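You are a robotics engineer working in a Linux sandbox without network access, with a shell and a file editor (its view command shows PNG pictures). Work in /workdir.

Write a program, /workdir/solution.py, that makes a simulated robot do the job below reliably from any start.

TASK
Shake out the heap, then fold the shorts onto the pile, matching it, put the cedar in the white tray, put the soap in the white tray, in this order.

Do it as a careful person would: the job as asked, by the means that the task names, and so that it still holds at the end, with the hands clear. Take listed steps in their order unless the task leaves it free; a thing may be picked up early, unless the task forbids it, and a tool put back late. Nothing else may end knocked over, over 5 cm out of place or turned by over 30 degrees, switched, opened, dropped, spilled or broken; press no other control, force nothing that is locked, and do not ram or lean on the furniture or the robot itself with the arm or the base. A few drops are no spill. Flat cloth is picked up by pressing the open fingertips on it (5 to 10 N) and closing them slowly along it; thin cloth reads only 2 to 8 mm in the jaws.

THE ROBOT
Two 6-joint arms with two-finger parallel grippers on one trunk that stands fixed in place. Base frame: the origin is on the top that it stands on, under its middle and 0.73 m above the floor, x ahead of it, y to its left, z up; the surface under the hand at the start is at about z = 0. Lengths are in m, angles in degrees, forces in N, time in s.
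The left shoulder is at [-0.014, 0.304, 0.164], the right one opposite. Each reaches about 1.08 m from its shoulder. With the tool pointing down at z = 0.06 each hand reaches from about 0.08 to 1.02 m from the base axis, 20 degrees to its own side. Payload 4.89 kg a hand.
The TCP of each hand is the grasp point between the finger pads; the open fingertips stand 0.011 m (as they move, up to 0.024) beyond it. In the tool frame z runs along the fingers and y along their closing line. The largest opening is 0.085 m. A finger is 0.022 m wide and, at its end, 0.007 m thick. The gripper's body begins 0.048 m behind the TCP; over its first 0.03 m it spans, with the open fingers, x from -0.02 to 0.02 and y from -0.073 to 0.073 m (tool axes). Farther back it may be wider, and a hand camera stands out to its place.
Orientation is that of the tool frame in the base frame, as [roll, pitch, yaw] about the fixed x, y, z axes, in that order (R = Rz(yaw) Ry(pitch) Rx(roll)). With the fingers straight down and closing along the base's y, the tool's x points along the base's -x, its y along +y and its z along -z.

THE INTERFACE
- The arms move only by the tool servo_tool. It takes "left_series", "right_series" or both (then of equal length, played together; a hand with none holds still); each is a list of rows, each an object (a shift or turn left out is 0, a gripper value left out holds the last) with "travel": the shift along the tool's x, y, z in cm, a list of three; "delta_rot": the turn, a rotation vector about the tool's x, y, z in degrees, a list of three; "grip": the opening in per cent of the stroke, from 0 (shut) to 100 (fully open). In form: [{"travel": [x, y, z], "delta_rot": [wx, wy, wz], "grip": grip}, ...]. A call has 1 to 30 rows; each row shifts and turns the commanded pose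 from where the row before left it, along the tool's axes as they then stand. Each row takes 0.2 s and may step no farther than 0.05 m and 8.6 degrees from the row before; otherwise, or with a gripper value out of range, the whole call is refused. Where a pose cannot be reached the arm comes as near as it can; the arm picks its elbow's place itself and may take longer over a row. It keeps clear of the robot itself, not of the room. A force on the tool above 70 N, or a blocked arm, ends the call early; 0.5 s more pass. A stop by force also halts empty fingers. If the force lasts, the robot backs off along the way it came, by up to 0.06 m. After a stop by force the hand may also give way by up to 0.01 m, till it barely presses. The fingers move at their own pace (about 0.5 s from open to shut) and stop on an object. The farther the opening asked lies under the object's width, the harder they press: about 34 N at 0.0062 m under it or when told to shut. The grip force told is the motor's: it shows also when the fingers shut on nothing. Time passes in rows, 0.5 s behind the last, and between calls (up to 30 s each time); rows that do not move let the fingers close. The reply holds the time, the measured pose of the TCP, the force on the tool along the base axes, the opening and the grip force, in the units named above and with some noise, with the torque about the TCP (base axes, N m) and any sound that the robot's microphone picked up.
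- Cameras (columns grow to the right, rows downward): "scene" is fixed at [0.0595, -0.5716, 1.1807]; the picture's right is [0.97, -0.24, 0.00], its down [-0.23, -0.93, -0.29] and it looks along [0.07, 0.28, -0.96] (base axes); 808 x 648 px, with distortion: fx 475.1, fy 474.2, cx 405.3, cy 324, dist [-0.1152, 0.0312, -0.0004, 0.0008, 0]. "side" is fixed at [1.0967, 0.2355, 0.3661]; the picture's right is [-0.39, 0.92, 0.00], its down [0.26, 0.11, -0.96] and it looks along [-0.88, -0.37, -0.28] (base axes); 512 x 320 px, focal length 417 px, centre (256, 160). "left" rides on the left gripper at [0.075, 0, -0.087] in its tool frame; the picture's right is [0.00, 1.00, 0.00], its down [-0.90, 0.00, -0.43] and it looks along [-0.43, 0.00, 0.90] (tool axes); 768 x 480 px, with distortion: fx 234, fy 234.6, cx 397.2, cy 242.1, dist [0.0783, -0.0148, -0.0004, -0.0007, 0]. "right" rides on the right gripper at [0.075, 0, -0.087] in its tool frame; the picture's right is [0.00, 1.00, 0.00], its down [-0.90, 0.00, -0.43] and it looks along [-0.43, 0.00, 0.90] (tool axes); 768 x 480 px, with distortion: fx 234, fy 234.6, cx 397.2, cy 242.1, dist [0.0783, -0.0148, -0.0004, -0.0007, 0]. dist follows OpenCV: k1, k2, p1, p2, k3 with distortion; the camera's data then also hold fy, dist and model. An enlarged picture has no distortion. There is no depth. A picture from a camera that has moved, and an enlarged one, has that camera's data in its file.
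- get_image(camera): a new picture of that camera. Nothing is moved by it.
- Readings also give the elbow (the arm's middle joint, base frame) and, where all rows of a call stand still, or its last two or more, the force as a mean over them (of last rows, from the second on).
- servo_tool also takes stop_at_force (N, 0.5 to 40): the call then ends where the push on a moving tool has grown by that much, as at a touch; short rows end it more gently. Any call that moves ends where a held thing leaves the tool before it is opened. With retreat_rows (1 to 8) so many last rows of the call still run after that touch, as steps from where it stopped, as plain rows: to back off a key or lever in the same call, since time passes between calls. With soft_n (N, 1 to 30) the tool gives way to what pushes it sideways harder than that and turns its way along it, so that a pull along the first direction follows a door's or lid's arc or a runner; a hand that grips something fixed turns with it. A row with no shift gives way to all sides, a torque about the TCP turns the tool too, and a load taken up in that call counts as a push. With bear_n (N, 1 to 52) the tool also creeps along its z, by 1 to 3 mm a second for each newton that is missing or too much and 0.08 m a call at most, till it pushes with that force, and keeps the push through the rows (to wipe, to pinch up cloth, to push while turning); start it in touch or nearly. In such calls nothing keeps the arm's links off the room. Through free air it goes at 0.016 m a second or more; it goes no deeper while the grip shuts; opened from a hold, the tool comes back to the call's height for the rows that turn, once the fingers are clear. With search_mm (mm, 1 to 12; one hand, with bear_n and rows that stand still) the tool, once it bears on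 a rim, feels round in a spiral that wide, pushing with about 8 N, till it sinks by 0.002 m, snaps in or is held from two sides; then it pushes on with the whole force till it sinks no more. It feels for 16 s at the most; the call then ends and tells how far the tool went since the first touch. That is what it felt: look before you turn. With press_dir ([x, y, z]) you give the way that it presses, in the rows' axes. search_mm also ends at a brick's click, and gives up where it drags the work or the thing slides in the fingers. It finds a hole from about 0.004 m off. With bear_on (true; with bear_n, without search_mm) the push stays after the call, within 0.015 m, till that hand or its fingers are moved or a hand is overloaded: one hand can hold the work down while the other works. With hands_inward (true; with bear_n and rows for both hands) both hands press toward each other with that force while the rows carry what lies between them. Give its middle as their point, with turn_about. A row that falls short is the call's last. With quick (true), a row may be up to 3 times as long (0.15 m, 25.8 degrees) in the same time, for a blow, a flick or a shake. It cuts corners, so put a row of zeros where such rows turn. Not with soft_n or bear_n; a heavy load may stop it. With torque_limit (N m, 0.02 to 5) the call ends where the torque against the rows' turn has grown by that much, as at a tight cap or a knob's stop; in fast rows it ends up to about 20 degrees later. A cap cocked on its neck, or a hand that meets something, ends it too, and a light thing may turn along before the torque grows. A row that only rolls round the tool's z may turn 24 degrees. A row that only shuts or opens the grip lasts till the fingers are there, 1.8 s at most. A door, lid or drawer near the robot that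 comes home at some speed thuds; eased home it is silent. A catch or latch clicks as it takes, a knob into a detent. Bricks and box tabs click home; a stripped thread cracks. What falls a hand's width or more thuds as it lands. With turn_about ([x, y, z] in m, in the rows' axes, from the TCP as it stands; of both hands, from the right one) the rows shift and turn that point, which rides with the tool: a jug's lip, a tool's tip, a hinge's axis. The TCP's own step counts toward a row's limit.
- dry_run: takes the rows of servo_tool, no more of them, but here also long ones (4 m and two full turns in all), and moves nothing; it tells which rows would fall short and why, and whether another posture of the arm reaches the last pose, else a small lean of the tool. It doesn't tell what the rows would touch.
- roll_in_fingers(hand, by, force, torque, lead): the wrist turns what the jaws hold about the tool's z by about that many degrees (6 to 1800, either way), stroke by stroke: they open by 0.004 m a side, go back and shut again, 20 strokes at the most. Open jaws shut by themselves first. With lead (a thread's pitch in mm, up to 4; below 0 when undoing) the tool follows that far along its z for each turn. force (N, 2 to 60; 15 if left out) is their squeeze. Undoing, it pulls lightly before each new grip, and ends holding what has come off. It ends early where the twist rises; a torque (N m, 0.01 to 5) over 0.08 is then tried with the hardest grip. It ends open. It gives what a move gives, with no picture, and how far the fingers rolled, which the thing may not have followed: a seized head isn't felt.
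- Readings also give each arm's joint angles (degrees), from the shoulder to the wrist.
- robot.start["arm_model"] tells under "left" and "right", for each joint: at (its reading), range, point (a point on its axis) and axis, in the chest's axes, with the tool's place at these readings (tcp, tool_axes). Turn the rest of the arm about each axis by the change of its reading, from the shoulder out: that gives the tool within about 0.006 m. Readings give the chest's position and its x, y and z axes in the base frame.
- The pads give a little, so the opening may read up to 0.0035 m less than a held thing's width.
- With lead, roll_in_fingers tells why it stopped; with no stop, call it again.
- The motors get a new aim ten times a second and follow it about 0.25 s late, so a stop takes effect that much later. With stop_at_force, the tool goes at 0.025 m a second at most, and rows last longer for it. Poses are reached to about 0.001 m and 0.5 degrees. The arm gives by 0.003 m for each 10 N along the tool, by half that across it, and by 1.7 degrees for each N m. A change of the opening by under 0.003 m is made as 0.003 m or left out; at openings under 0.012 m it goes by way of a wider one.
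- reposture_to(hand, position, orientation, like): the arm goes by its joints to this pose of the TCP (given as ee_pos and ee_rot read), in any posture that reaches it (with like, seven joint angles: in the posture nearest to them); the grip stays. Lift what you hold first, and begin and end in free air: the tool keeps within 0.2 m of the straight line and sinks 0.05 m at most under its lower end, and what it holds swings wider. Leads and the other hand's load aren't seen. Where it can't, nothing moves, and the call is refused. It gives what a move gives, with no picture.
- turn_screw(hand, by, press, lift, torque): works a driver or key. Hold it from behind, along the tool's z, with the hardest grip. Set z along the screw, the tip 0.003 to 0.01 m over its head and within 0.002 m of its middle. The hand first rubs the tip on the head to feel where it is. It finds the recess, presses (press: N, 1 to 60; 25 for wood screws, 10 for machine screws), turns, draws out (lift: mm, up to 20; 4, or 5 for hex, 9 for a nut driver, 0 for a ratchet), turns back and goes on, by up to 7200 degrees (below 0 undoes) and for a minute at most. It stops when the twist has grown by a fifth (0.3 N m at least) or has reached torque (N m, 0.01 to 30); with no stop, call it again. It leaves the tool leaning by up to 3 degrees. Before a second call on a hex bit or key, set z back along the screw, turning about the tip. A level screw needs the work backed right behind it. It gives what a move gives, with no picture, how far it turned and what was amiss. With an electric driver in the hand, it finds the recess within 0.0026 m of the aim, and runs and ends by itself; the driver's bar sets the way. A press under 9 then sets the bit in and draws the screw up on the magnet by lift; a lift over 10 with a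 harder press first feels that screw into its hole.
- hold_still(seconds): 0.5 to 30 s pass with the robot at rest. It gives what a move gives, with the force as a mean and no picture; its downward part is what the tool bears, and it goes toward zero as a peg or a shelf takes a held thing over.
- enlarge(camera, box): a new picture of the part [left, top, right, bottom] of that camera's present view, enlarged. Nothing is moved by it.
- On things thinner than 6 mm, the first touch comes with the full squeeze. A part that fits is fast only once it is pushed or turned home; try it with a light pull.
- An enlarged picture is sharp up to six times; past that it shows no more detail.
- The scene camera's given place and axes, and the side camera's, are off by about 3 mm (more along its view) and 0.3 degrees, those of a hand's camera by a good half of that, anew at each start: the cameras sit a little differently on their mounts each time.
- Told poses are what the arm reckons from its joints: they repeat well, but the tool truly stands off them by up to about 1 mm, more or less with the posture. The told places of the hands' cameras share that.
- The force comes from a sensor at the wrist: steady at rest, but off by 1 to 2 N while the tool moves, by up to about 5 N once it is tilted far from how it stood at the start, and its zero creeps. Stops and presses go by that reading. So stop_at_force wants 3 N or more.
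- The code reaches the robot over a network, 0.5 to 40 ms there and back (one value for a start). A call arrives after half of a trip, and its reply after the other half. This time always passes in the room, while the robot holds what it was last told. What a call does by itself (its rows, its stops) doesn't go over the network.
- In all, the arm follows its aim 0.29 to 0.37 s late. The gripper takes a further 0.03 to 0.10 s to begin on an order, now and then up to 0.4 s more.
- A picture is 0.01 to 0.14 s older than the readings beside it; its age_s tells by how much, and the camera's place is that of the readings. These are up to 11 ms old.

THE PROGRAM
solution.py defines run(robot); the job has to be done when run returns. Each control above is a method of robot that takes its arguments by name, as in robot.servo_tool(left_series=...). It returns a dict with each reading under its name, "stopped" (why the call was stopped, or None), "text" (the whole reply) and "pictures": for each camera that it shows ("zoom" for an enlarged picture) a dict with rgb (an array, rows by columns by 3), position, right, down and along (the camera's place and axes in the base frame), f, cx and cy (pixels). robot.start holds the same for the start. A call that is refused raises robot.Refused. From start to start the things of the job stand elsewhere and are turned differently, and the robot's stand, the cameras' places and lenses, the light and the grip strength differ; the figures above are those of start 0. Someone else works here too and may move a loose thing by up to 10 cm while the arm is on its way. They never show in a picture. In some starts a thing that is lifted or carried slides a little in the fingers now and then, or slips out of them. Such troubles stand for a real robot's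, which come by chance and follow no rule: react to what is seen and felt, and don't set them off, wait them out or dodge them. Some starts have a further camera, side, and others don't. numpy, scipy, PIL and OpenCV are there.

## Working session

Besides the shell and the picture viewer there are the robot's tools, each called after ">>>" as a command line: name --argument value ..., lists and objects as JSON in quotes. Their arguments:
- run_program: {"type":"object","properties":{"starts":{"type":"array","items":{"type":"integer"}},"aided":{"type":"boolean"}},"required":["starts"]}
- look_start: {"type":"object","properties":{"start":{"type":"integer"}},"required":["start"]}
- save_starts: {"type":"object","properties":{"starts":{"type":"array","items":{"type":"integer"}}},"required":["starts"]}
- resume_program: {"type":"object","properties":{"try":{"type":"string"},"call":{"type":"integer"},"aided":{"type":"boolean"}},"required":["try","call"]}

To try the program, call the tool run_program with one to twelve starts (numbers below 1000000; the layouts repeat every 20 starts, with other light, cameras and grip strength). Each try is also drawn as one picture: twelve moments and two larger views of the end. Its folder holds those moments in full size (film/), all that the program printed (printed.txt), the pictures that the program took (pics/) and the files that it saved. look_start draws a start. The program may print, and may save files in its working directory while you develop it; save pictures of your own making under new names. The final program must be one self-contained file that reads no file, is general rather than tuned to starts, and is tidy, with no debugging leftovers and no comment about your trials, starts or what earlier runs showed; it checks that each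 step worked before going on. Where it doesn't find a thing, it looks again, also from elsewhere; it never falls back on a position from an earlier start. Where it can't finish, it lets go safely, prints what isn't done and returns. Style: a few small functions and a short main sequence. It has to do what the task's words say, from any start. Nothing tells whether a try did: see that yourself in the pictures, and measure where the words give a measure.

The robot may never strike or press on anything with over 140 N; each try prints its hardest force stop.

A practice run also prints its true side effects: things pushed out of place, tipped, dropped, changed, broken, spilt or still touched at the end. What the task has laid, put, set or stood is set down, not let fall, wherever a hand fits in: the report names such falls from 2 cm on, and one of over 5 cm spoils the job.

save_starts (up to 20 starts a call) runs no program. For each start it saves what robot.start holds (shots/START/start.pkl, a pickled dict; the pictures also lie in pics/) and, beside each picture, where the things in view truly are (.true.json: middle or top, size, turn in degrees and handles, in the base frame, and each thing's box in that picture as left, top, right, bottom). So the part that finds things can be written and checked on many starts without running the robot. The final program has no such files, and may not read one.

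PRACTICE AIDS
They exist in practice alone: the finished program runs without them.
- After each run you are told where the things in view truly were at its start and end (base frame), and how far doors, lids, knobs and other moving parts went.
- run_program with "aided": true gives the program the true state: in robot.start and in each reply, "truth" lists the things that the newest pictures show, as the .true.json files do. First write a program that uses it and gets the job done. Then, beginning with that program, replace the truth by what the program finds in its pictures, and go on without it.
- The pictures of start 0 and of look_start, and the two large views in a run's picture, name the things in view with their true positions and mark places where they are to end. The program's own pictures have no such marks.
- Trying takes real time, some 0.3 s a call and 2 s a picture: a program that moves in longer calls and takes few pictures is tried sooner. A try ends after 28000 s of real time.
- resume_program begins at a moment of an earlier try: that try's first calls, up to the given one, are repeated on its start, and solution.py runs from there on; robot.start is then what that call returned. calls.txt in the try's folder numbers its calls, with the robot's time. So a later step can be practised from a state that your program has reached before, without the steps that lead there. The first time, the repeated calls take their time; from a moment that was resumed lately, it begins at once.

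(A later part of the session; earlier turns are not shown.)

```bash
cd /workdir; ls; ls runs; cat dev/prog.py
```

```text
dev
pics
runs
shots
solution.py
start0
002_start0
003_start0
004_start0
005_start0
006_start0
007_start0
008_start0
009_start0
010_start0
011_start0
012_start0
013_start0
014_start0
015_start0
016_start0
017_start0
018_start0
"""Shake out the shorts, fold them onto the pile, then put the cedar and the soap in the tray."""
import cv2
import numpy as np
from scipy.spatial.transform import Rotation

HANDS = ("left", "right")
DOWN = Rotation.from_euler("xyz", [180, 0, 180], degrees=True)
RIGHT_BASE = np.array([0.06, -0.42])
LANE = -0.40  # y of the middle of the free table, where both hands can work
LEFT_REST = (0.45, 0.22, 0.30, -45, 0, 0)
PINCH_Z = 0.026  # TCP height at which half-open fingertips are just over flat cloth


class Trouble(Exception):
    """A step did not work."""


# ---------------------------------------------------------------- moving
# A pose is (x, y, z, yaw, tilt, roll). With all angles 0 the fingers point down and close
# along y; tilt swings their tips toward the heading yaw, roll swings them to its left.

def rotation(pose):
    return Rotation.from_euler("ZYX", [pose[3], -pose[4], pose[5]], degrees=True) * DOWN


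def unit(degrees):
    return np.array([np.cos(np.radians(degrees)), np.sin(np.radians(degrees))])


def heading(vector):
    return np.degrees(np.arctan2(vector[1], vector[0]))


def raised(pose, by):
    return np.add(pose, [0, 0, by, 0, 0, 0])


class Arms:
    def __init__(self, robot):
        self.robot, self.now = robot, robot.start

    def pose(self, hand):
        turn = Rotation.from_euler("xyz", self.now[hand + "_ee_rot"], degrees=True) * DOWN.inv()
        return np.r_[self.now[hand + "_ee_pos"], turn.as_euler("ZYX", degrees=True) * [1, -1, 1]]

    def width(self, hand):
        return self.now[hand + "_width"]

    def play(self, rows, **options):
        self.now = self.robot.servo_tool(**{h + "_series": r for h, r in rows.items()}, **options)
        if self.now["stopped"]:
            raise Trouble(self.now["stopped"])

    def move(self, step=0.045, grip=None, **ways):
        """Take each named hand through its list of poses, the hands keeping in step."""
        ways = {hand: np.array([self.pose(hand), *way], float) for hand, way in ways.items()}
        rows = {hand: [] for hand in ways}
        for legs in zip(*[zip(way, way[1:]) for way in ways.values()]):
            count = 1 + int(max(max(np.linalg.norm((b - a)[:3]) / step,
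                                    np.linalg.norm((b - a)[3:]) / 7.5) for a, b in legs))
            for hand, (a, b) in zip(ways, legs):
                poses = np.linspace(a, b, count + 1)
                rows[hand] += [{"travel": list(100 * rotation(p).inv().apply((q - p)[:3])),
                                "delta_rot": list((rotation(p).inv() * rotation(q)).as_rotvec(degrees=True))}
                               for p, q in zip(poses, poses[1:])]
        for hand in ways if grip is not None else ():
            rows[hand][0]["grip"] = grip
        for first in range(0, max(map(len, rows.values())), 30):
            self.play({hand: r[first:first + 30] for hand, r in rows.items()})
        for hand, way in ways.items():
            if np.linalg.norm((self.pose(hand) - way[-1])[:3]) > 0.02:
                raise Trouble(f"the {hand} hand did not get there")

    def grip(self, hands, opening):
        self.play({hand: [{"grip": opening}] for hand in hands})

    def check_hold(self, hands):
        for hand in hands:
            if self.width(hand) < 0.0012:
                raise Trouble(f"the {hand} hand holds nothing")

    def pinch(self, hands, opening=65):
        """Press the open fingertips on the cloth and close them along it."""
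        rows = [{"grip": opening * part} for part in (1, 1, 1, 2 / 3, 1 / 3, 0)]
        self.play({hand: rows for hand in hands}, bear_n=7)
        self.check_hold(hands)

    def shake(self, hands, stroke, times):
        along = {hand: 100 * rotation(self.pose(hand)).inv().apply(stroke) for hand in hands}
        self.play({hand: [{"travel": list(along[hand] * s)} for s in (1, 0, -1, 0) * times]
                   for hand in hands}, quick=True)
        self.check_hold(hands)

    def picture(self, hand):
        return self.robot.get_image(camera=hand)["pictures"][hand]


# ---------------------------------------------------------------- seeing
# A map is a picture redrawn as the level plane at some height: rows run along x, columns along y.

CELL = 0.002
ORIGIN = np.array([-0.10, -0.90])
GRID = ORIGIN + CELL * np.moveaxis(np.mgrid[:420, :720], 0, -1)


def project(picture, xy, z):
    """The pixels at which the points xy at height z appear; far outside if they are out of view."""
    rays = np.stack(np.broadcast_arrays(xy[..., 0], xy[..., 1], z), -1) - picture["position"]
    depth = np.maximum(rays @ picture["along"], 1e-6)
    x, y = rays @ picture["right"] / depth, rays @ picture["down"] / depth
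    k1, k2, p1, p2, k3 = picture.get("dist") or [0] * 5
    r2 = x * x + y * y
    gain = 1 + r2 * (k1 + r2 * (k2 + r2 * k3))
    u = picture["f"] * (x * gain + 2 * p1 * x * y + p2 * (r2 + 2 * x * x)) + picture["cx"]
    v = picture.get("fy", picture["f"]) * (y * gain + p1 * (r2 + 2 * y * y) + 2 * p2 * x * y) + picture["cy"]
    return np.where(r2[..., None] < 4, np.stack([u, v], -1), -1e4).astype(np.float32)


def as_map(picture, z, xy=GRID):
    return cv2.remap(picture["rgb"].astype(np.float32), project(picture, xy, z), None, cv2.INTER_LINEAR)


def disc(radius):
    return cv2.getStructuringElement(cv2.MORPH_ELLIPSE, (2 * round(radius / CELL) + 1,) * 2)


def largest_patch(mask):
    outlines = cv2.findContours(mask.astype(np.uint8), cv2.RETR_EXTERNAL, cv2.CHAIN_APPROX_NONE)[0]
    patch = np.zeros(mask.shape, np.uint8)
    if outlines:
        cv2.drawContours(patch, [max(outlines, key=cv2.contourArea)], 0, 1, cv2.FILLED)
    return patch


def cloth_mask(picture, z):
    """Where the map is green, with the pale sheen along the cloth's rims."""
    r, g, b = cv2.split(cv2.GaussianBlur(as_map(picture, z), (0, 0), 0.8))
    green = cv2.morphologyEx(np.uint8((g - r > 0.04 * g + 2) & (g - b > 0.025 * g + 2)), cv2.MORPH_OPEN, disc(0.004))
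    pale = (g - r > -0.04 * g) & (g - b > -0.02 * g) & (g > 60)
    return largest_patch(cv2.morphologyEx(green | cv2.dilate(green, disc(0.012)) & pale, cv2.MORPH_CLOSE, disc(0.004)))


def look(arms, x=0.55, y=LANE, z=0.32):
    """A picture straight down from the right hand, with the left one out of the way."""
    arms.move(left=[LEFT_REST], right=[(x, y, z, 0, -22, 0)], grip=100)
    return arms.picture("right")


def table_edge(picture):
    """The x of the table's front edge: the sharpest darkening across the free table."""
    band = (GRID[0, :, 1] > LANE - 0.3) & (GRID[0, :, 1] < LANE + 0.25)
    profile = np.median(as_map(picture, 0)[:, band, 1], axis=1)
    drop = np.where(abs(GRID[2:, 0, 0] - 0.56) < 0.07, profile[:-2] - profile[2:], 0)
    return GRID[drop.argmax() + 1, 0, 0]


def tip_of(cloth, direction):
    """A spot just inside the cloth's farthest point in that direction, and that point."""
    points = GRID[cv2.morphologyEx(cloth, cv2.MORPH_OPEN, disc(0.004)) > 0]
    tip = points[np.argmax(points @ unit(direction))]
    return points[np.linalg.norm(points - tip, axis=1) < 0.035].mean(0), tip


def waist_corners(cloth, edge):
    """Where to pinch the two waist corners, if the waistband lies straight along the far side."""
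    left, right = tip_of(cloth, 40)[1], tip_of(cloth, -40)[1]
    length = np.linalg.norm(left - right)
    across, ahead = unit(heading(left - right)), unit(heading(left - right) - 90)
    beyond = ((GRID[cloth > 0] - right) @ ahead).max()
    inside = np.linspace(right, left, 30)[2:-2] - 0.025 * ahead
    filled = cloth[tuple(np.int32((inside - ORIGIN) / CELL).T)].all()
    print('waist', left, right, length, beyond, filled)
    if 0.32 < length < 0.41 and ahead[0] > 0.9 and beyond < 0.025 and filled and 0.40 < left[0] < edge + 0.02:
        return left - 0.022 * ahead - 0.014 * across, right - 0.022 * ahead + 0.014 * across


# ---------------------------------------------------------------- shaking out

def grab_heap(arms, cloth):
    """Take the top of the heap with the right hand, feeling deeper until there is cloth in it."""
    depth = cv2.distanceTransform(cloth, cv2.DIST_L2, 3) * (np.linalg.norm(GRID - RIGHT_BASE, axis=-1) > 0.2)
    spot = GRID[depth > 0.8 * depth.max()].mean(0)
    tilt = np.interp(np.linalg.norm(spot - RIGHT_BASE), [0.2, 0.45], [-35, 0])
    for z in (0.08, 0.05, PINCH_Z):
        pose = (*spot, z, heading(spot - RIGHT_BASE), tilt, 0)
        arms.move(right=[raised(pose, 0.06), pose], grip=100)
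        arms.grip(["right"], 0)
        if arms.width("right") > 0.002:
            return
    arms.grip(["right"], 80)
    arms.pinch(["right"], 80)


def pinch_at(arms, **spots):
    """Pinch flat cloth at a spot for each named hand, the fingers closing along x."""
    poses = {hand: (*spot, PINCH_Z, -90, 10 if hand == "left" else -15, 0) for hand, spot in spots.items()}
    arms.move(grip=65, **{hand: [raised(pose, 0.07), pose] for hand, pose in poses.items()})
    arms.pinch(list(spots))


def let_go(arms, hands):
    arms.grip(hands, 45)
    arms.move(**{hand: [raised(arms.pose(hand), 0.08)] for hand in hands})


def trail(arms):
    """Shake what the right hand holds, then draw it along the table so that its lowest tip trails."""
    arms.move(right=[(0.45, -0.30, 0.35, -70, -35, 0), (0.40, -0.20, 0.68, -90, -70, 0)])
    arms.shake(["right"], [0, 0, 0.07], 2)
    arms.move(right=[(0.40, -0.52, 0.45, -90, -45, 0), (0.40, -0.85, 0.22, -90, -35, 0)],
              left=[LEFT_REST, (0.44, -0.10, 0.25, -20, -20, 0)], step=0.04)
    arms.check_hold(["right"])


def spread(arms, span, end, edge):
    """Shake what both hands hold, hang it over the table's front edge and draw it back flat."""
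    def at(x, z, left_tilt, right_tilt=-25):
        return (x, LANE + span / 2, z, -90 + left_tilt / 3, left_tilt, 0), (x, LANE - span / 2, z, -90, right_tilt, 0)

    def carry(*places, step):
        arms.move(left=[p[0] for p in places], right=[p[1] for p in places], step=step)
        arms.check_hold(HANDS)

    carry(at(0.46, 0.52, 45), step=0.045)
    arms.shake(HANDS, [0, 0, 0.06], 3)
    carry(at(edge + 0.07, 0.52, 45), at(edge + 0.06, 0.25, 25), at(edge + 0.03, 0.06, 10), step=0.04)
    carry(at(edge - 0.02, 0.04, 10), at(end, 0.035, 10, -35), step=0.03)
    let_go(arms, HANDS)
    arms.move(left=[(0.30, 0.0, 0.22, -70, 10, 0)], right=[(0.40, -0.66, 0.22, -60, -25, 0)], grip=100)


def shake_out(arms, rounds=4):
    edge, direction = table_edge(look(arms)), None
    print('edge', edge)
    for _ in range(rounds):
        cloth = cloth_mask(arms.picture("right") if _ == 0 else look(arms), 0.05 if direction is None else 0.008)
        corners = direction == 0 and waist_corners(cloth, edge)
        if corners:
            pinch_at(arms, left=corners[0], right=corners[1])
            spread(arms, np.linalg.norm(corners[0] - corners[1]) - 0.003, 0.195, edge)
            look(arms)
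            return
        if direction is None:
            grab_heap(arms, cloth)
        else:
            pinch_at(arms, right=tip_of(cloth, direction)[0])
        trail(arms)
        spot, tip = tip_of(cloth_mask(arms.picture("left"), 0.008), 90)
        length = np.linalg.norm(np.r_[tip, 0] - arms.pose("right")[:3])
        print('tip', spot, tip, length)
        if length > 0.57:
            pinch_at(arms, left=spot)
            spread(arms, 0.56, 0.115, edge)
            direction = 0
        else:
            arms.move(right=[(0.40, -0.75, 0.06, -90, -25, 0)])
            let_go(arms, ["right"])
            direction = 90


def run(robot):
    shake_out(Arms(robot))
```

```bash
cd /workdir/dev; cat solution.py ../solution.py 2>/dev/null; for f in wrap.py dry.py opt.py kin.py geo.py m.py base.py; do echo "=== $f"; cat $f; done
```

```text
import sys; sys.path.insert(0,'/workdir/dev')
import prog, wrap
def run(robot): prog.run(wrap.Log(robot))
=== wrap.py
"""development proxy: compact log + kinematic warnings"""
import time, numpy as np, kin
from scipy.spatial.transform import Rotation as Rot
HANDS=('left','right')
class Log:
    def __init__(s,robot): s.robot=robot; s.start=s.last=robot.start; s.n=0; s.Refused=robot.Refused; s.t0=time.time()
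    def note(s,*a):
        open('log.txt','a').write(' '.join(map(str,a))+'\n')
    def check(s,kw):
        q={h:np.array(s.last[h+'_joint angles'])[kin.IDX] for h in HANDS}; worst={}
        PS={h:list(kin.fk(h,q[h])[:2]) for h in HANDS}
        N=len(kw.get('left_series') or kw['right_series'])
        for i in range(N):
            for h in HANDS:
                if not kw.get(h+'_series'): continue
                row=kw[h+'_series'][i]; P,S=PS[h]
                PS[h]=[P+S@np.array(row.get('travel',[0,0,0]))/100, S@Rot.from_rotvec(row.get('delta_rot',[0,0,0]),degrees=True).as_matrix()]
                if i%2==0 and i<N-1: continue
                q[h],e=kin.ik1(h,*PS[h],q[h]); c=kin.clear(h,q[h]); c['ik']=0.023-e
                for k,v in c.items():
                    if v<worst.get(h+' '+k,(0.02,))[0]: worst[h+' '+k]=(round(float(v),3),i)
            if i%2==0 and i<N-1: continue
            v=kin.between(q['left'],q['right'])
            if v[0]<worst.get('between',(0.03,))[0]: worst['between']=v+(i,)
        if worst: s.note('   WARN',worst); print('WARN',s.n+1,worst)
    def __getattr__(s,name):
        def call(**kw):
            import sys
            f=sys._getframe(1); who=[]
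            while f and len(who)<6:
                if f.f_code.co_filename.endswith('prog.py'): who.append(f.f_code.co_name)
                f=f.f_back
            if name=='servo_tool' and getattr(s,'checking',True): s.check(kw)
            t=time.time(); r=getattr(s.robot,name)(**kw); s.n+=1
            if 'left_ee_pos' in r: s.last=r
            s.note(f"#{s.n} {name[:5]} {'<'.join(w for w in who if w not in('call','play','run'))} t={r.get('clock')} rt={time.time()-t:.0f} {r['stopped'] or ''} {kw.get('camera','')}")
            if name in('servo_tool','hold_still','reposture_to'):
                for h in HANDS:
                    if name!='servo_tool' or h+'_series' in kw:
                        s.note(f"   {h[0]} {np.round(r[h+'_ee_pos'],3)} F {r[h+'_contact_force']} w {r[h+'_width']} {r[h+'_finger_force']} J {np.round(r[h+'_joint angles']).astype(int)[kin.IDX]}")
            g=[x for x in r.get('truth') or [] if 'green' in x['name']]
            if g and 'own_corners' in g[0] and name!='get_image': s.note(f"   T {g[0]['own_corners']} n {g[0]['neck']} open {g[0]['lies_open']} top {g[0]['top_z']}".replace(', ',' '))
            if r['stopped']: print(s.n,r['stopped'][:200])
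            return r
        return call
=== dry.py
"""kinematics-only robot: from dry import fake"""
import sys,re,os,pickle,numpy as np
sys.path.insert(0,'/workdir/dev')
import kin, m, wrap
from scipy.spatial.transform import Rotation as Rot
class Fake:
    class Refused(Exception): pass
    def __init__(s,q,n=0):
        s.q=q; s.base=pickle.load(open(f'/workdir/shots/{n}/start.pkl','rb')); s.t=0; s.start=s.reply()
    def reply(s):
        r=dict(s.base); r.update(stopped=None,text='',clock=round(s.t,1),left_width=0.004,right_width=0.004)
        for h in s.q:
            P,S,_,_=kin.fk(h,s.q[h]); r[h+'_ee_pos']=P; r[h+'_ee_rot']=Rot.from_matrix(S).as_euler('xyz',degrees=True); r[h+'_joint angles']=list(np.insert(s.q[h],2,0))
        return r
    def servo_tool(s,**kw):
        for h in s.q:
            P,S,_,_=kin.fk(h,s.q[h])
            for row in kw.get(h+'_series') or []:
                k=3 if kw.get('quick') else 1
                assert np.linalg.norm(row.get('travel',[0]))<=5*k and np.linalg.norm(row.get('delta_rot',[0]))<=8.6*k,row
                P=P+S@np.array(row.get('travel',[0,0,0]))/100; S=S@Rot.from_rotvec(row.get('delta_rot',[0,0,0]),degrees=True).as_matrix()
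                s.q[h],e=kin.ik1(h,P,S,s.q[h])
        s.t+=0.5+0.2*len(kw.get('left_series') or kw['right_series'])
        return s.reply()
    def __getattr__(s,n): return lambda **kw:s.reply()
def fake(*specs,n=0):
    s=pickle.load(open(f'/workdir/shots/{n}/start.pkl','rb'))
    q={h:np.array(s[h+'_joint angles'])[kin.IDX] for h in('left','right')}
    for spec in specs:
        run,call=spec.split(':')
        for l in open(m.rundir(run)+'/log.txt'):
            if l[0]=='#' and int(l[1:].split()[0])>int(call): break
            if l[:5] in('   l ','   r '): q['left' if l[3]=='l' else 'right']=np.array(l.split('J [')[1].strip(']\n ').split(),float)
    os.makedirs('/tmp/dry',exist_ok=True); os.chdir('/tmp/dry'); open('log.txt','w').close()
    return wrap.Log(Fake(q,n))
=== opt.py
from kin import *
from base import *
import itertools
def cands(h,p,yaws,tilts,rolls):
    out=[]; q0=None
    for a in itertools.product(yaws,tilts,rolls):
        q,e=ik(h,p,orient(*a),n=3)
        if e>1e-3: continue
        c=clear(h,q); c['elbow']=(abs(q[2])-20)/500; c['wrist']=(90-abs(q[4]-90)-15)/500
        k=min(c,key=c.get); out.append((c[k],a,q,k))
    return out
def best(pl,yl,pr,yr,tl=range(-40,61,10),tr=range(-50,41,10),rl=(0,),rr=(0,),n=4,cap=0.05):
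    A=[a for a in cands('left',pl,np.atleast_1d(yl),tl,rl) if a[0]>0]; B=[b for b in cands('right',pr,np.atleast_1d(yr),tr,rr) if b[0]>0]
    res=[]
    for a in A:
        for b in B:
            v=between(a[2],b[2]); s=min(a[0],b[0],v[0]-0.02,cap)-1e-4*(abs(a[1][1])+abs(b[1][1])+abs(a[1][2])+abs(b[1][2]))
            res.append((round(s,3),[int(x) for x in a[1]],[int(x) for x in b[1]],round(a[0],3),a[3],round(b[0],3),b[3],v))
    print(pl,pr)
    for r in sorted(res,reverse=True)[:n]: print('   ',r)
=== kin.py
import numpy as np, pickle
from scipy.spatial.transform import Rotation as Rot
from base import orient
M=pickle.load(open('/workdir/shots/0/start.pkl','rb'))['arm_model']
CH=np.array([0,0,0.164])
IDX=[0,1,3,4,5,6]
def rodr(a,t):
    K=np.array([[0,-a[2],a[1]],[a[2],0,-a[0]],[-a[1],a[0],0]]); return np.eye(3)+np.sin(t)*K+(1-np.cos(t))*K@K
def fk(h,q):
    m=M[h]; R=np.eye(3); t=np.zeros(3); pts=[]; axs=[]
    for i,qi in zip(IDX,q):
        p=np.array(m['point'][i]); a=np.array(m['axis'][i]); a=a/np.linalg.norm(a)
        pts.append(R@p+t+CH); axs.append(R@a)
        S=rodr(a,np.radians(qi-m['at'][i])); t=R@(p-S@p)+t; R=R@S
    return R@np.array(m['tcp'])+t+CH, R@np.array(m['tool_axes']).T, np.array(pts), np.array(axs)
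def home(h): return np.array(M[h]['at'])[IDX]
def ik1(h,p,R,q):
    q=np.array(q,float); lo,hi=np.array(M[h]['range'])[IDX].T
    for it in range(60):
        P,S,pts,axs=fk(h,q)
        e=np.r_[p-P,0.3*Rot.from_matrix(R@S.T).as_rotvec()]
        if np.linalg.norm(e)<2e-4: break
        J=np.vstack([np.cross(axs,P-pts).T,0.3*axs.T])
        dq=np.degrees(J.T@np.linalg.solve(J@J.T+1e-4*np.eye(6),e)); dq*=min(1,10/np.abs(dq).max())
        q=np.clip(q+dq,lo,hi)
    return q,np.linalg.norm(e)
def ik(h,p,R,q=None,n=8):
    q=home(h) if q is None else q
    P,S,_,_=fk(h,q); S=Rot.from_matrix(S); v=(S.inv()*R).as_rotvec(); p=np.array(p,float)
    for k in range(1,n+1): q,e=ik1(h,P+(p-P)*k/n,(S*Rot.from_rotvec(v*k/n)).as_matrix(),q)
    return q,e
def capsules(h,q):
    P,S,pts,axs=fk(h,q); b,sh,el,w1,w2,w3=pts
    lat=sh-b; lat/=np.linalg.norm(lat)
    elu=el+lat*0.131
    cam=P+S@np.array([0.075,0,-0.095])
    c={'base':(b*[1,1,0],b,0.07),'sh':(b,sh+lat*0.03,0.062),'upper':(sh,elu,0.05),'elbow':(el-lat*0.01,elu+lat*0.02,0.06),'fore':(el,w1,0.04),
       'w1':(w1-lat*0.02,w1+lat*0.1,0.042),'w2':(w1+lat*0.127-(w2-w1-lat*0.127)*0.25,w2,0.042) ,}
    wc=P-S[:,2]*0.242
    c['w2']=(w2-(wc-w2)*0.25,wc,0.042)
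    c['w3']=(wc-S[:,2]*0.025,P-S[:,2]*0.1,0.04)
    c['fing']=(P-S[:,2]*0.06-S[:,1]*0.045,P-S[:,2]*0.06+S[:,1]*0.045,0.022)
    c['cam']=(cam,cam-S[:,2]*0.01,0.022)
    return c
def segd(a,b,c,d):
    t=np.linspace(0,1,15)[:,None]; A=a+(b-a)*t; B=c+(d-c)*t
    return np.linalg.norm(A[:,None]-B[None],axis=-1).min()
def clear(h,q):
    c=capsules(h,q); out={}
    out['wall']=min(min(a[0],b[0])-r for a,b,r in c.values())+0.235
    out['table']=min(min(a[2],b[2])-r for k,(a,b,r) in c.items() if k not in('base','fing'))
    out['self']=min(segd(*c[i][:2],*c[j][:2])-c[i][2]-c[j][2] for i in('base','sh','upper') for j in('w1','w2','w3','fing','cam'))
    out['fore']=min(segd(*c['fore'][:2],*c[j][:2])-c['fore'][2]-c[j][2] for j in('w3','fing','cam'))
    out['mast']=min(segd(np.array([-0.02,0.01,0]),np.array([-0.05,0.01,1]),a,b)-r-0.02 for a,b,r in c.values())
    out['board']=min([min(x[2] for x in (a,b) if True)-r-0.045 for k,(a,b,r) in c.items() if k not in('base','fing','sh') and any(0.08<x[0]<0.58 and -0.15<x[1]<0.42 for x in (a,b))]+[1])
    return {k:round(float(v),3) for k,v in out.items()}
def between(ql,qr):
    a,b=capsules('left',ql),capsules('right',qr)
    return min((round(float(segd(*x[:2],*y[:2])-x[2]-y[2]),3),i,j) for i,x in a.items() for j,y in b.items())
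def show(h,p,R,q=None):
    q,e=ik(h,p,R,q); print(h,p,np.round(q).astype(int),'ERR %.3f'%e if e>1e-3 else '',clear(h,q)); return q
if __name__=='__main__':
    print(clear('right',[-10.9,-32.3,133.2,100.9,90.8,-10.9]))
    for h in('left','right'):
        print(h)
        for x in np.arange(0.7,0.1,-0.05):
            s=''
            for y in np.arange(0.4,-0.81,-0.05):
                q,e=ik(h,[x,y,0.012],orient(0),n=4); c=clear(h,q)
                s+=' -' if e>1e-3 else ' '+('.' if min(c.values())>0.015 else min(c,key=c.get)[0])
            print('%.2f'%x,s)
        print('     '+''.join('%2d'%abs(round(y*10)) if i%2==0 else '  ' for i,y in enumerate(np.arange(0.4,-0.81,-0.05))))
=== geo.py
import numpy as np, cv2, pickle, json
def project(p, P):
    P=np.asarray(P,float); d=P-np.asarray(p['position'])
    z=d@np.asarray(p['along']); x=d@np.asarray(p['right'])/z; y=d@np.asarray(p['down'])/z
    if p.get('dist') is not None:
        k1,k2,p1,p2,k3=p['dist']; r2=x*x+y*y
        g=1+k1*r2+k2*r2*r2+k3*r2**3
        x,y=x*g+2*p1*x*y+p2*(r2+2*x*x), y*g+p1*(r2+2*y*y)+2*p2*x*y
        z=np.where(r2>4,-1,z)
    u=p['f']*x+p['cx']; v=p.get('fy',p['f'])*y+p['cy']
    return np.stack([np.where(z>0,u,-1e4),np.where(z>0,v,-1e4)],-1)
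def ray(p,uv):
    uv=np.asarray(uv,float).reshape(-1,1,2)
    K=np.array([[p['f'],0,p['cx']],[0,p.get('fy',p['f']),p['cy']],[0,0,1]])
    n=cv2.undistortPoints(uv,K,np.array(p.get('dist',[0,0,0,0,0]),float)).reshape(-1,2)
    return n[:,:1]*np.array(p['right'])+n[:,1:]*np.array(p['down'])+np.array(p['along'])
def onz(p,uv,z):
    r=ray(p,uv); o=np.array(p['position']); return o+r*((z-o[2])/r[:,2:])
def top(p,z=0,x=(-0.35,0.75),y=(-1.0,0.7),res=0.0015,grid=True):
    xs=np.arange(x[1],x[0],-res); ys=np.arange(y[1],y[0],-res)
    X,Y=np.meshgrid(xs,ys,indexing='ij')
    uv=project(p,np.stack([X,Y,X*0+z],-1)).astype(np.float32)
    im=cv2.remap(np.ascontiguousarray(p['rgb'][:,:,::-1]),uv[...,0],uv[...,1],cv2.INTER_CUBIC)
    if grid:
        for gx in np.arange(np.ceil(x[0]*10),x[1]*10+.01):
            r=int((x[1]-gx/10)/res); cv2.putText(im,f'{gx/10:.1f}',(2,r),0,0.4,(0,255,255),1)
            for gy in np.arange(np.ceil(y[0]*10),y[1]*10+.01):
                c=int((y[1]-gy/10)/res); cv2.drawMarker(im,(c,r),(0,255,255),0,5)
                if gx==np.ceil(x[0]*10): cv2.putText(im,f'{gy/10:.1f}',(c-10,12),0,0.4,(0,255,255),1)
    return im
def loadpic(path):
    path=path.rsplit('.',1)[0] if path.endswith(('.png','.json','.jpg')) else path
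    p=json.load(open(path+'.json')); p['rgb']=cv2.imread(path+'.png')[:,:,::-1]; return p
def start(i): return pickle.load(open(f'/workdir/shots/{i}/start.pkl','rb'))
=== m.py
#!/usr/bin/env python3
"""m.py RUN [-h H] [from [to]] | files"""
import sys,cv2,numpy as np,os,glob
def montage(files,out='/workdir/dev/a.jpg',H=300,Wmax=1500):
    rows=[[]]
    for f in files:
        x=cv2.imread(f) if isinstance(f,str) else f
        x=cv2.resize(x,(int(x.shape[1]*H/x.shape[0]),H),interpolation=cv2.INTER_AREA)
        if isinstance(f,str): cv2.putText(x,os.path.basename(f)[:-4],(4,16),0,0.55,(0,255,255),2)
        if sum(i.shape[1] for i in rows[-1])+x.shape[1]>Wmax and rows[-1]: rows.append([])
        rows[-1].append(x)
    r=[np.hstack(a) for a in rows]; W=max(x.shape[1] for x in r)
    cv2.imwrite(out,np.vstack([np.pad(x,((0,0),(0,W-x.shape[1]),(0,0))) for x in r]),[1,88])
def rundir(n): return sorted(glob.glob('/workdir/runs/%03d_*'%int(n)))[0]
if __name__=='__main__':
    if os.path.exists('/workdir/dev/a.jpg'): os.remove('/workdir/dev/a.jpg')
    a=sys.argv[1:]; H=300
    if '-h' in a: i=a.index('-h'); H=int(a[i+1]); del a[i:i+2]
    if a[0].isdigit():
        fs=sorted(glob.glob(rundir(a[0])+'/pics/*.png'))
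        num=lambda f:int(os.path.basename(f)[:3])
        if len(a)>1 and ',' in a[1]: fs=[f for f in fs if num(f) in [int(x) for x in a[1].split(',') if x]]
        else:
            lo=int(a[1]) if len(a)>1 else 1; hi=int(a[2]) if len(a)>2 else 999
            fs=[f for f in fs if lo<=num(f)<=hi]
        a=fs
    montage([f for f in a if os.path.exists(f)],H=H)
=== base.py
import numpy as np, cv2, pickle, time
from scipy.spatial.transform import Rotation as Rot, Slerp

HANDS = ("left", "right")
DOWN = Rot.from_euler("xyz", [180, 0, 180], degrees=True)

def orient(yaw=0.0, tilt=0.0, roll=0.0):
    """fingers down; yaw about z; tilt: fingertips swing toward the hand's forward; roll about the forward axis"""
    return Rot.from_euler("z", yaw, degrees=True) * Rot.from_euler("y", -tilt, degrees=True) * Rot.from_euler("x", roll, degrees=True) * DOWN

class Bot:
    def __init__(self, robot):
        self.robot = robot
        self.last = robot.start
        self.n = 0
    def pos(self, h): return np.array(self.last[h + "_ee_pos"], float)
    def rot(self, h): return Rot.from_euler("xyz", self.last[h + "_ee_rot"], degrees=True)
    def call(self, name, **kw):
        t = time.time()
        r = getattr(self.robot, name)(**kw)
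        self.n += 1
        if "left_ee_pos" in r: self.last = r
        self.r = r
        g = [x for x in r.get("truth") or [] if 'green' in x['name']]
        with open('log.txt', 'a') as f:
            f.write(f"#{self.n} {name} t={r.get('clock')} rt={time.time()-t:.1f} {r['stopped'] or ''} {kw.get('camera','')}\n")
            if name in ('servo_tool','reposture_to','hold_still'):
                for h in HANDS:
                    if name != 'servo_tool' or h+'_series' in kw:
                        f.write(f"   {h[0]} {np.round(r[h+'_ee_pos'],3)} F {r[h+'_contact_force']} w {r[h+'_width']} {r[h+'_finger_force']} J {np.round(r[h+'_joint angles']).astype(int)[[0,1,3,4,5,6]]}\n")
                if g: f.write(f"   T {g[0]['own_corners']} n {g[0]['neck']} open {g[0]['lies_open']} top {g[0]['top_z']}\n".replace(', ',' '))
        if r['stopped']: print(self.n, r['stopped'][:150])
        return r
    def rows(self, h, poses, grips=None):
        p, R = self.pos(h), self.rot(h)
        out = []
        for i, (q, S) in enumerate(poses):
            row = {"travel": [float(v) for v in R.inv().apply(q - p) * 100],
                   "delta_rot": [float(v) for v in (R.inv() * S).as_rotvec(degrees=True)]}
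            if grips is not None and grips[i] is not None: row["grip"] = float(grips[i])
            out.append(row); p, R = q, S
        return out
    def move(self, step=0.045, turn=8.0, grip=None, **kw):
        """left=/right= : a list of (pos, rot) waypoints, or one; played together"""
        ways = {h: kw.pop(h) for h in HANDS if kw.get(h) is not None}
        for h in HANDS: kw.pop(h, None)
        ways = {h: (w if isinstance(w, list) else [w]) for h, w in ways.items()}
        cur = {h: (self.pos(h), self.rot(h)) for h in ways}
        path = {h: [] for h in ways}
        for i in range(max(map(len, ways.values()))):
            goal = {}
            for h, w in ways.items():
                p, R = w[min(i, len(w) - 1)]
                goal[h] = (cur[h][0] if p is None else np.array(p, float), cur[h][1] if R is None else R)
            n = int(np.ceil(max(1e-6, *[max(np.linalg.norm(goal[h][0] - cur[h][0]) / step,
                     np.degrees((cur[h][1].inv() * goal[h][1]).magnitude()) / turn) for h in ways])))
            for h in ways:
                v = (cur[h][1].inv() * goal[h][1]).as_rotvec()
                for k in range(1, n + 1):
                    path[h].append((cur[h][0] + (goal[h][0] - cur[h][0]) * k / n, cur[h][1] * Rot.from_rotvec(v * k / n)))
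            cur = goal
        N = len(next(iter(path.values())))
        self.check(path)
        allrows = {h: self.rows(h, path[h]) for h in ways}
        if grip is not None:
            for h in ways:
                g = grip.get(h) if isinstance(grip, dict) else grip
                if g is not None: allrows[h][0]['grip'] = float(g)
        for s in range(0, N, 30):
            r = self.call("servo_tool", **{h + "_series": allrows[h][s:s + 30] for h in ways}, **kw)
            if r["stopped"]: break
        for h in ways:
            e = np.linalg.norm(self.pos(h) - path[h][-1][0])
            if e > 0.015 and not r['stopped']: print('SHORT', self.n, h, round(e, 3), r['text'][:400]); raise RuntimeError('short')
        return r
    def check(self, path):
        import kin
        q = {h: np.array(self.last[h + '_joint angles'])[kin.IDX] for h in HANDS}
        N = len(next(iter(path.values()))); worst = {}
        for i in list(range(1, N - 1, 2)) + [N - 1]:
            for h in path:
                q[h], e = kin.ik1(h, path[h][i][0], path[h][i][1].as_matrix(), q[h])
                c = kin.clear(h, q[h]); c['ik'] = 0.023 - e
                for k, v in c.items():
                    if v < worst.get(h + ' ' + k, (0.02,))[0]: worst[h + ' ' + k] = (round(float(v), 3), i)
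            v = kin.between(q['left'], q['right'])
            if v[0] < worst.get('between', (0.035,))[0]: worst['between'] = v + (i,)
        if worst:
            open('log.txt', 'a').write(f'   WARN {worst}\n'); print('WARN', self.n + 1, worst)
    def grip(self, n=1, **g):
        return self.call("servo_tool", **{h + "_series": [{"grip": float(v)}] * n for h, v in g.items()})
    def pic(self, cam):
        r = self.call("get_image", camera=cam)
        return r["pictures"][cam]
    def zoom(self, cam, box):
        return self.call("enlarge", camera=cam, box=[int(b) for b in box])["pictures"]["zoom"]

def frame(z, x):
    z = np.array(z, float); z /= np.linalg.norm(z)
    x = np.array(x, float); x -= z * (x @ z); x /= np.linalg.norm(x)
    return Rot.from_matrix(np.stack([x, np.cross(z, x), z], 1))

def aim(yaw, tilt, spin=0.0):
    """fingers tilted from straight down toward heading yaw; spin 0: camera below/behind, 180: above/ahead"""
    return orient(yaw, tilt) * Rot.from_euler('z', spin, degrees=True)

def truth(b):
    return [x for x in b.last['truth'] if 'green' in x['name']][0]

def corner(b,i): return np.array(truth(b)['own_corners'][i])
def pinch(b, hands, force=7, n=8, start=100, **kw):
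    rows = [{"grip": float(start)}] * 3 + [{"grip": float(g)} for g in np.linspace(start, 0, n + 1)[1:]]
    return b.call('servo_tool', **{h + '_series': rows for h in hands}, bear_n=force, **kw)

def shake(b, hands, vec, n=3):
    seq = [1, 0, -1, 0] * n
    kw = {}
    for h in hands:
        t = b.rot(h).inv().apply(vec) * 100
        kw[h + '_series'] = [{"travel": [float(v) for v in t * s]} for s in seq]
    return b.call('servo_tool', quick=True, **kw)
```

View /workdir/start0/pics/000_scene.png

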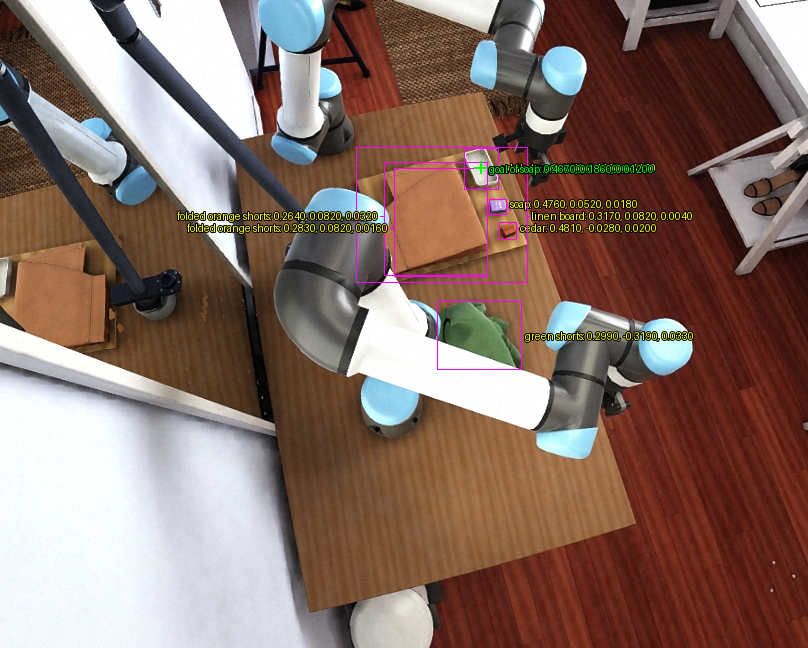

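```bash
cd /workdir; ls runs/018_start0 runs/018_start0/pics | head -60; cat shots/0/pics/000_scene.true.json | head -c 5000; ls shots/0 shots/0/pics; ls dev
```

```text
runs/018_start0:
calls.txt
film
film.png
log.txt
pics
printed.txt
solution.py

runs/018_start0/pics:
104_side.json
104_side.png
109_side.json
109_side.png
111_side.json
111_side.png
115_side.json
115_side.png
117_side.json
117_side.png
122_right.json
122_right.png
123_side.json
123_side.png
{"time_s": 0.0, "things": [{"name": "green shorts", "centre": [0.299, -0.319, 0.033], "corners": [[0.354, -0.214, 0.001], [0.206, -0.245, 0.034], [0.261, -0.468, 0.002], [0.38, -0.443, 0.003]], "top_z": 0.115, "own_corners": [[0.253, -0.309, 0.001], [0.262, -0.438, 0.001], [0.367, -0.437, 0.006], [0.392, -0.289, 0.002]], "lies_open": 0.18, "neck": [0.319, -0.395, 0.001], "box": [437, 301, 521, 369]}, {"name": "cedar", "centre": [0.481, -0.028, 0.02], "size": [0.03, 0.036, 0.024], "yaw": 100.0, "tilt": 0, "foot_top_z": [0.008, 0.032], "box": [499, 222, 516, 239]}, {"name": "cedar dish", "top": [0.467, 0.186, 0.012], "size": [0.114, 0.062], "yaw": 94.0}, {"name": "soap", "centre": [0.476, 0.052, 0.018], "size": [0.034, 0.044, 0.02], "yaw": 85.0, "tilt": 0, "foot_top_z": [0.008, 0.028], "box": [489, 199, 506, 214]}, {"name": "white tray", "centre": [0.467, 0.186, 0.017], "size": [0.12, 0.068, 0.018], "yaw": 94.0, "tilt": 0, "foot_top_z": [0.008, 0.026], "box": [464, 148, 498, 189]}, {"name": "linen board", "centre": [0.317, 0.082, 0.004], "size": [0.34, 0.4, 0.008], "yaw": 94.0, "tilt": 0, "foot_top_z": [0.0, 0.008], "box": [356, 147, 527, 282]}, {"name": "folded orange shorts", "centre": [0.264, 0.082, 0.032], "size": [0.317, 0.278, 0.016], "yaw": 95.0, "tilt": 0, "foot_top_z": [0.024, 0.04], "box": [384, 162, 487, 275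]}, {"name": "folded orange shorts", "centre": [0.283, 0.082, 0.016], "size": [0.317, 0.278, 0.016], "yaw": 92.0, "tilt": 0, "foot_top_z": [0.005, 0.026], "box": [394, 168, 487, 276]}]}shots/0:
pics
start.pkl

shots/0/pics:
000_left.json
000_left.png
000_left.true.json
000_right.json
000_right.png
000_right.true.json
000_scene.json
000_scene.png
000_scene.true.json
000_side.json
000_side.png
000_side.true.json
__pycache__
a.jpg
base.py
dry.py
geo.py
kin.py
m.py
m0.jpg
m1.jpg
m2.jpg
m3.jpg
mont.py
opt.py
prog.py
wrap.py
```

```bash
cd /workdir/dev; cat runs 2>/dev/null; cat ../runs/009_start0/solution.py; cat ../runs/012_start0/solution.py; cat ../runs/010_start0/solution.py | head -50
```

```text
import sys; sys.path.insert(0,'/workdir/dev')
from base import *

def run(robot):
    b = Bot(robot)
    L=orient(-90,0); R=orient(-90,0)
    b.move(left=[([0.45,-0.23,0.2],orient(-45,0)),([0.535,-0.215,0.06],L),([0.535,-0.215,0.022],L)],
           right=[([0.42,-0.7,0.2],R),([0.505,-0.585,0.06],R),([0.505,-0.585,0.022],R)], grip=60)
    pinch(b,HANDS,start=60,n=5)
    b.pic('left'); b.pic('right')
    L=orient(-90,30); R=orient(-90,-30)
    b.move(left=([0.5,-0.13,0.55],L), right=([0.5,-0.69,0.55],R))
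    b.pic('side')
    shake(b,HANDS,[0,0,-0.08],2)
    b.pic('side')
    b.move(left=([0.64,-0.13,0.5],L), right=([0.62,-0.69,0.45],R))
    b.move(left=[([0.6,-0.13,0.15],L),([0.5,-0.13,0.08],L),([0.14,-0.13,0.04],orient(-90,10))], right=[([0.6,-0.69,0.15],R),([0.5,-0.69,0.08],R),([0.14,-0.69,0.04],orient(-90,-10))])
    b.pic('side')
    b.move(left=(None,None), right=(None,None), grip=50)
    b.move(left=[([0.15,-0.10,0.15],None),([0.4,0,0.3],orient(-45,0))], right=[([0.14,-0.72,0.15],None),([0.36,-0.6,0.3],orient(-45,-10)),([0.42,-0.42,0.33],orient(0,-25))], grip=100)
    b.pic('right'); b.pic('side')
import sys; sys.path.insert(0,'/workdir/dev')
from base import *

def run(robot):
    b = Bot(robot)
    L=orient(-90,10)
    b.move(left=([0.205,-0.22,0.03],L), right=([0.205,-0.58,0.03],orient(-90,-35)), step=0.025)
    b.move(left=(None,None), right=(None,None), grip=40)
    b.move(left=[([0.2,-0.20,0.12],None),([0.35,0.05,0.3],orient(-45,0))], right=[([0.205,-0.63,0.1],None),([0.40,-0.65,0.3],orient(-45,-10)),([0.45,-0.40,0.3],orient(0,-20))], grip=100)
    b.pic('right')
    R=orient(-90,0)
    b.move(right=[([0.435,-0.652,0.08],R),([0.435,-0.652,0.026],R)], grip=65)
    pinch(b,['right'],start=65,n=3)
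    way=[([0.435,-0.40-0.25*np.cos(t),0.035+0.2*np.sin(t)],orient(-90,-10)) for t in np.linspace(0,np.pi,13)[1:]]
    b.move(right=way[:4], step=0.035); b.pic('side')
    b.move(right=way[4:8], step=0.035); b.pic('side')
    b.move(right=way[8:], step=0.035); b.pic('side')
    b.move(right=(None,None), grip=60)
    b.move(right=[([0.435,-0.13,0.12],None),([0.45,-0.30,0.3],orient(0,-20))], grip=100)
    b.pic('right'); b.pic('side')
import sys; sys.path.insert(0,'/workdir/dev')
from base import *

def run(robot):
    b = Bot(robot)
    L=orient(-90,0); R=orient(-90,0)
    b.move(left=[([0.53,-0.212,0.06],L),([0.53,-0.212,0.022],L)],
           right=[([0.535,-0.555,0.06],R),([0.535,-0.555,0.022],R)], grip=45)
    pinch(b,HANDS,start=45,n=4)
    b.pic('left'); b.pic('right')
    L=orient(-90,20); R=orient(-90,-25)
    b.move(left=([0.5,-0.23,0.53],L), right=([0.5,-0.57,0.53],R))
    shake(b,HANDS,[0,0,-0.08],1)
    b.pic('side')
    b.move(left=([0.64,-0.23,0.45],L), right=([0.64,-0.57,0.45],R))
    b.move(left=[([0.6,-0.23,0.12],L),([0.5,-0.23,0.06],L),([0.155,-0.23,0.03],orient(-90,10))], right=[([0.6,-0.57,0.12],R),([0.5,-0.57,0.06],R),([0.155,-0.57,0.03],orient(-90,-35))])
    b.pic('side')
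    b.move(left=(None,None), right=(None,None), grip=40)
    b.move(left=[([0.15,-0.20,0.12],None),([0.4,0,0.3],orient(-45,0))], right=[([0.15,-0.63,0.1],None),([0.36,-0.65,0.3],orient(-45,-10)),([0.36,-0.40,0.36],orient(0,-25))])
    b.pic('right'); b.pic('side')
```

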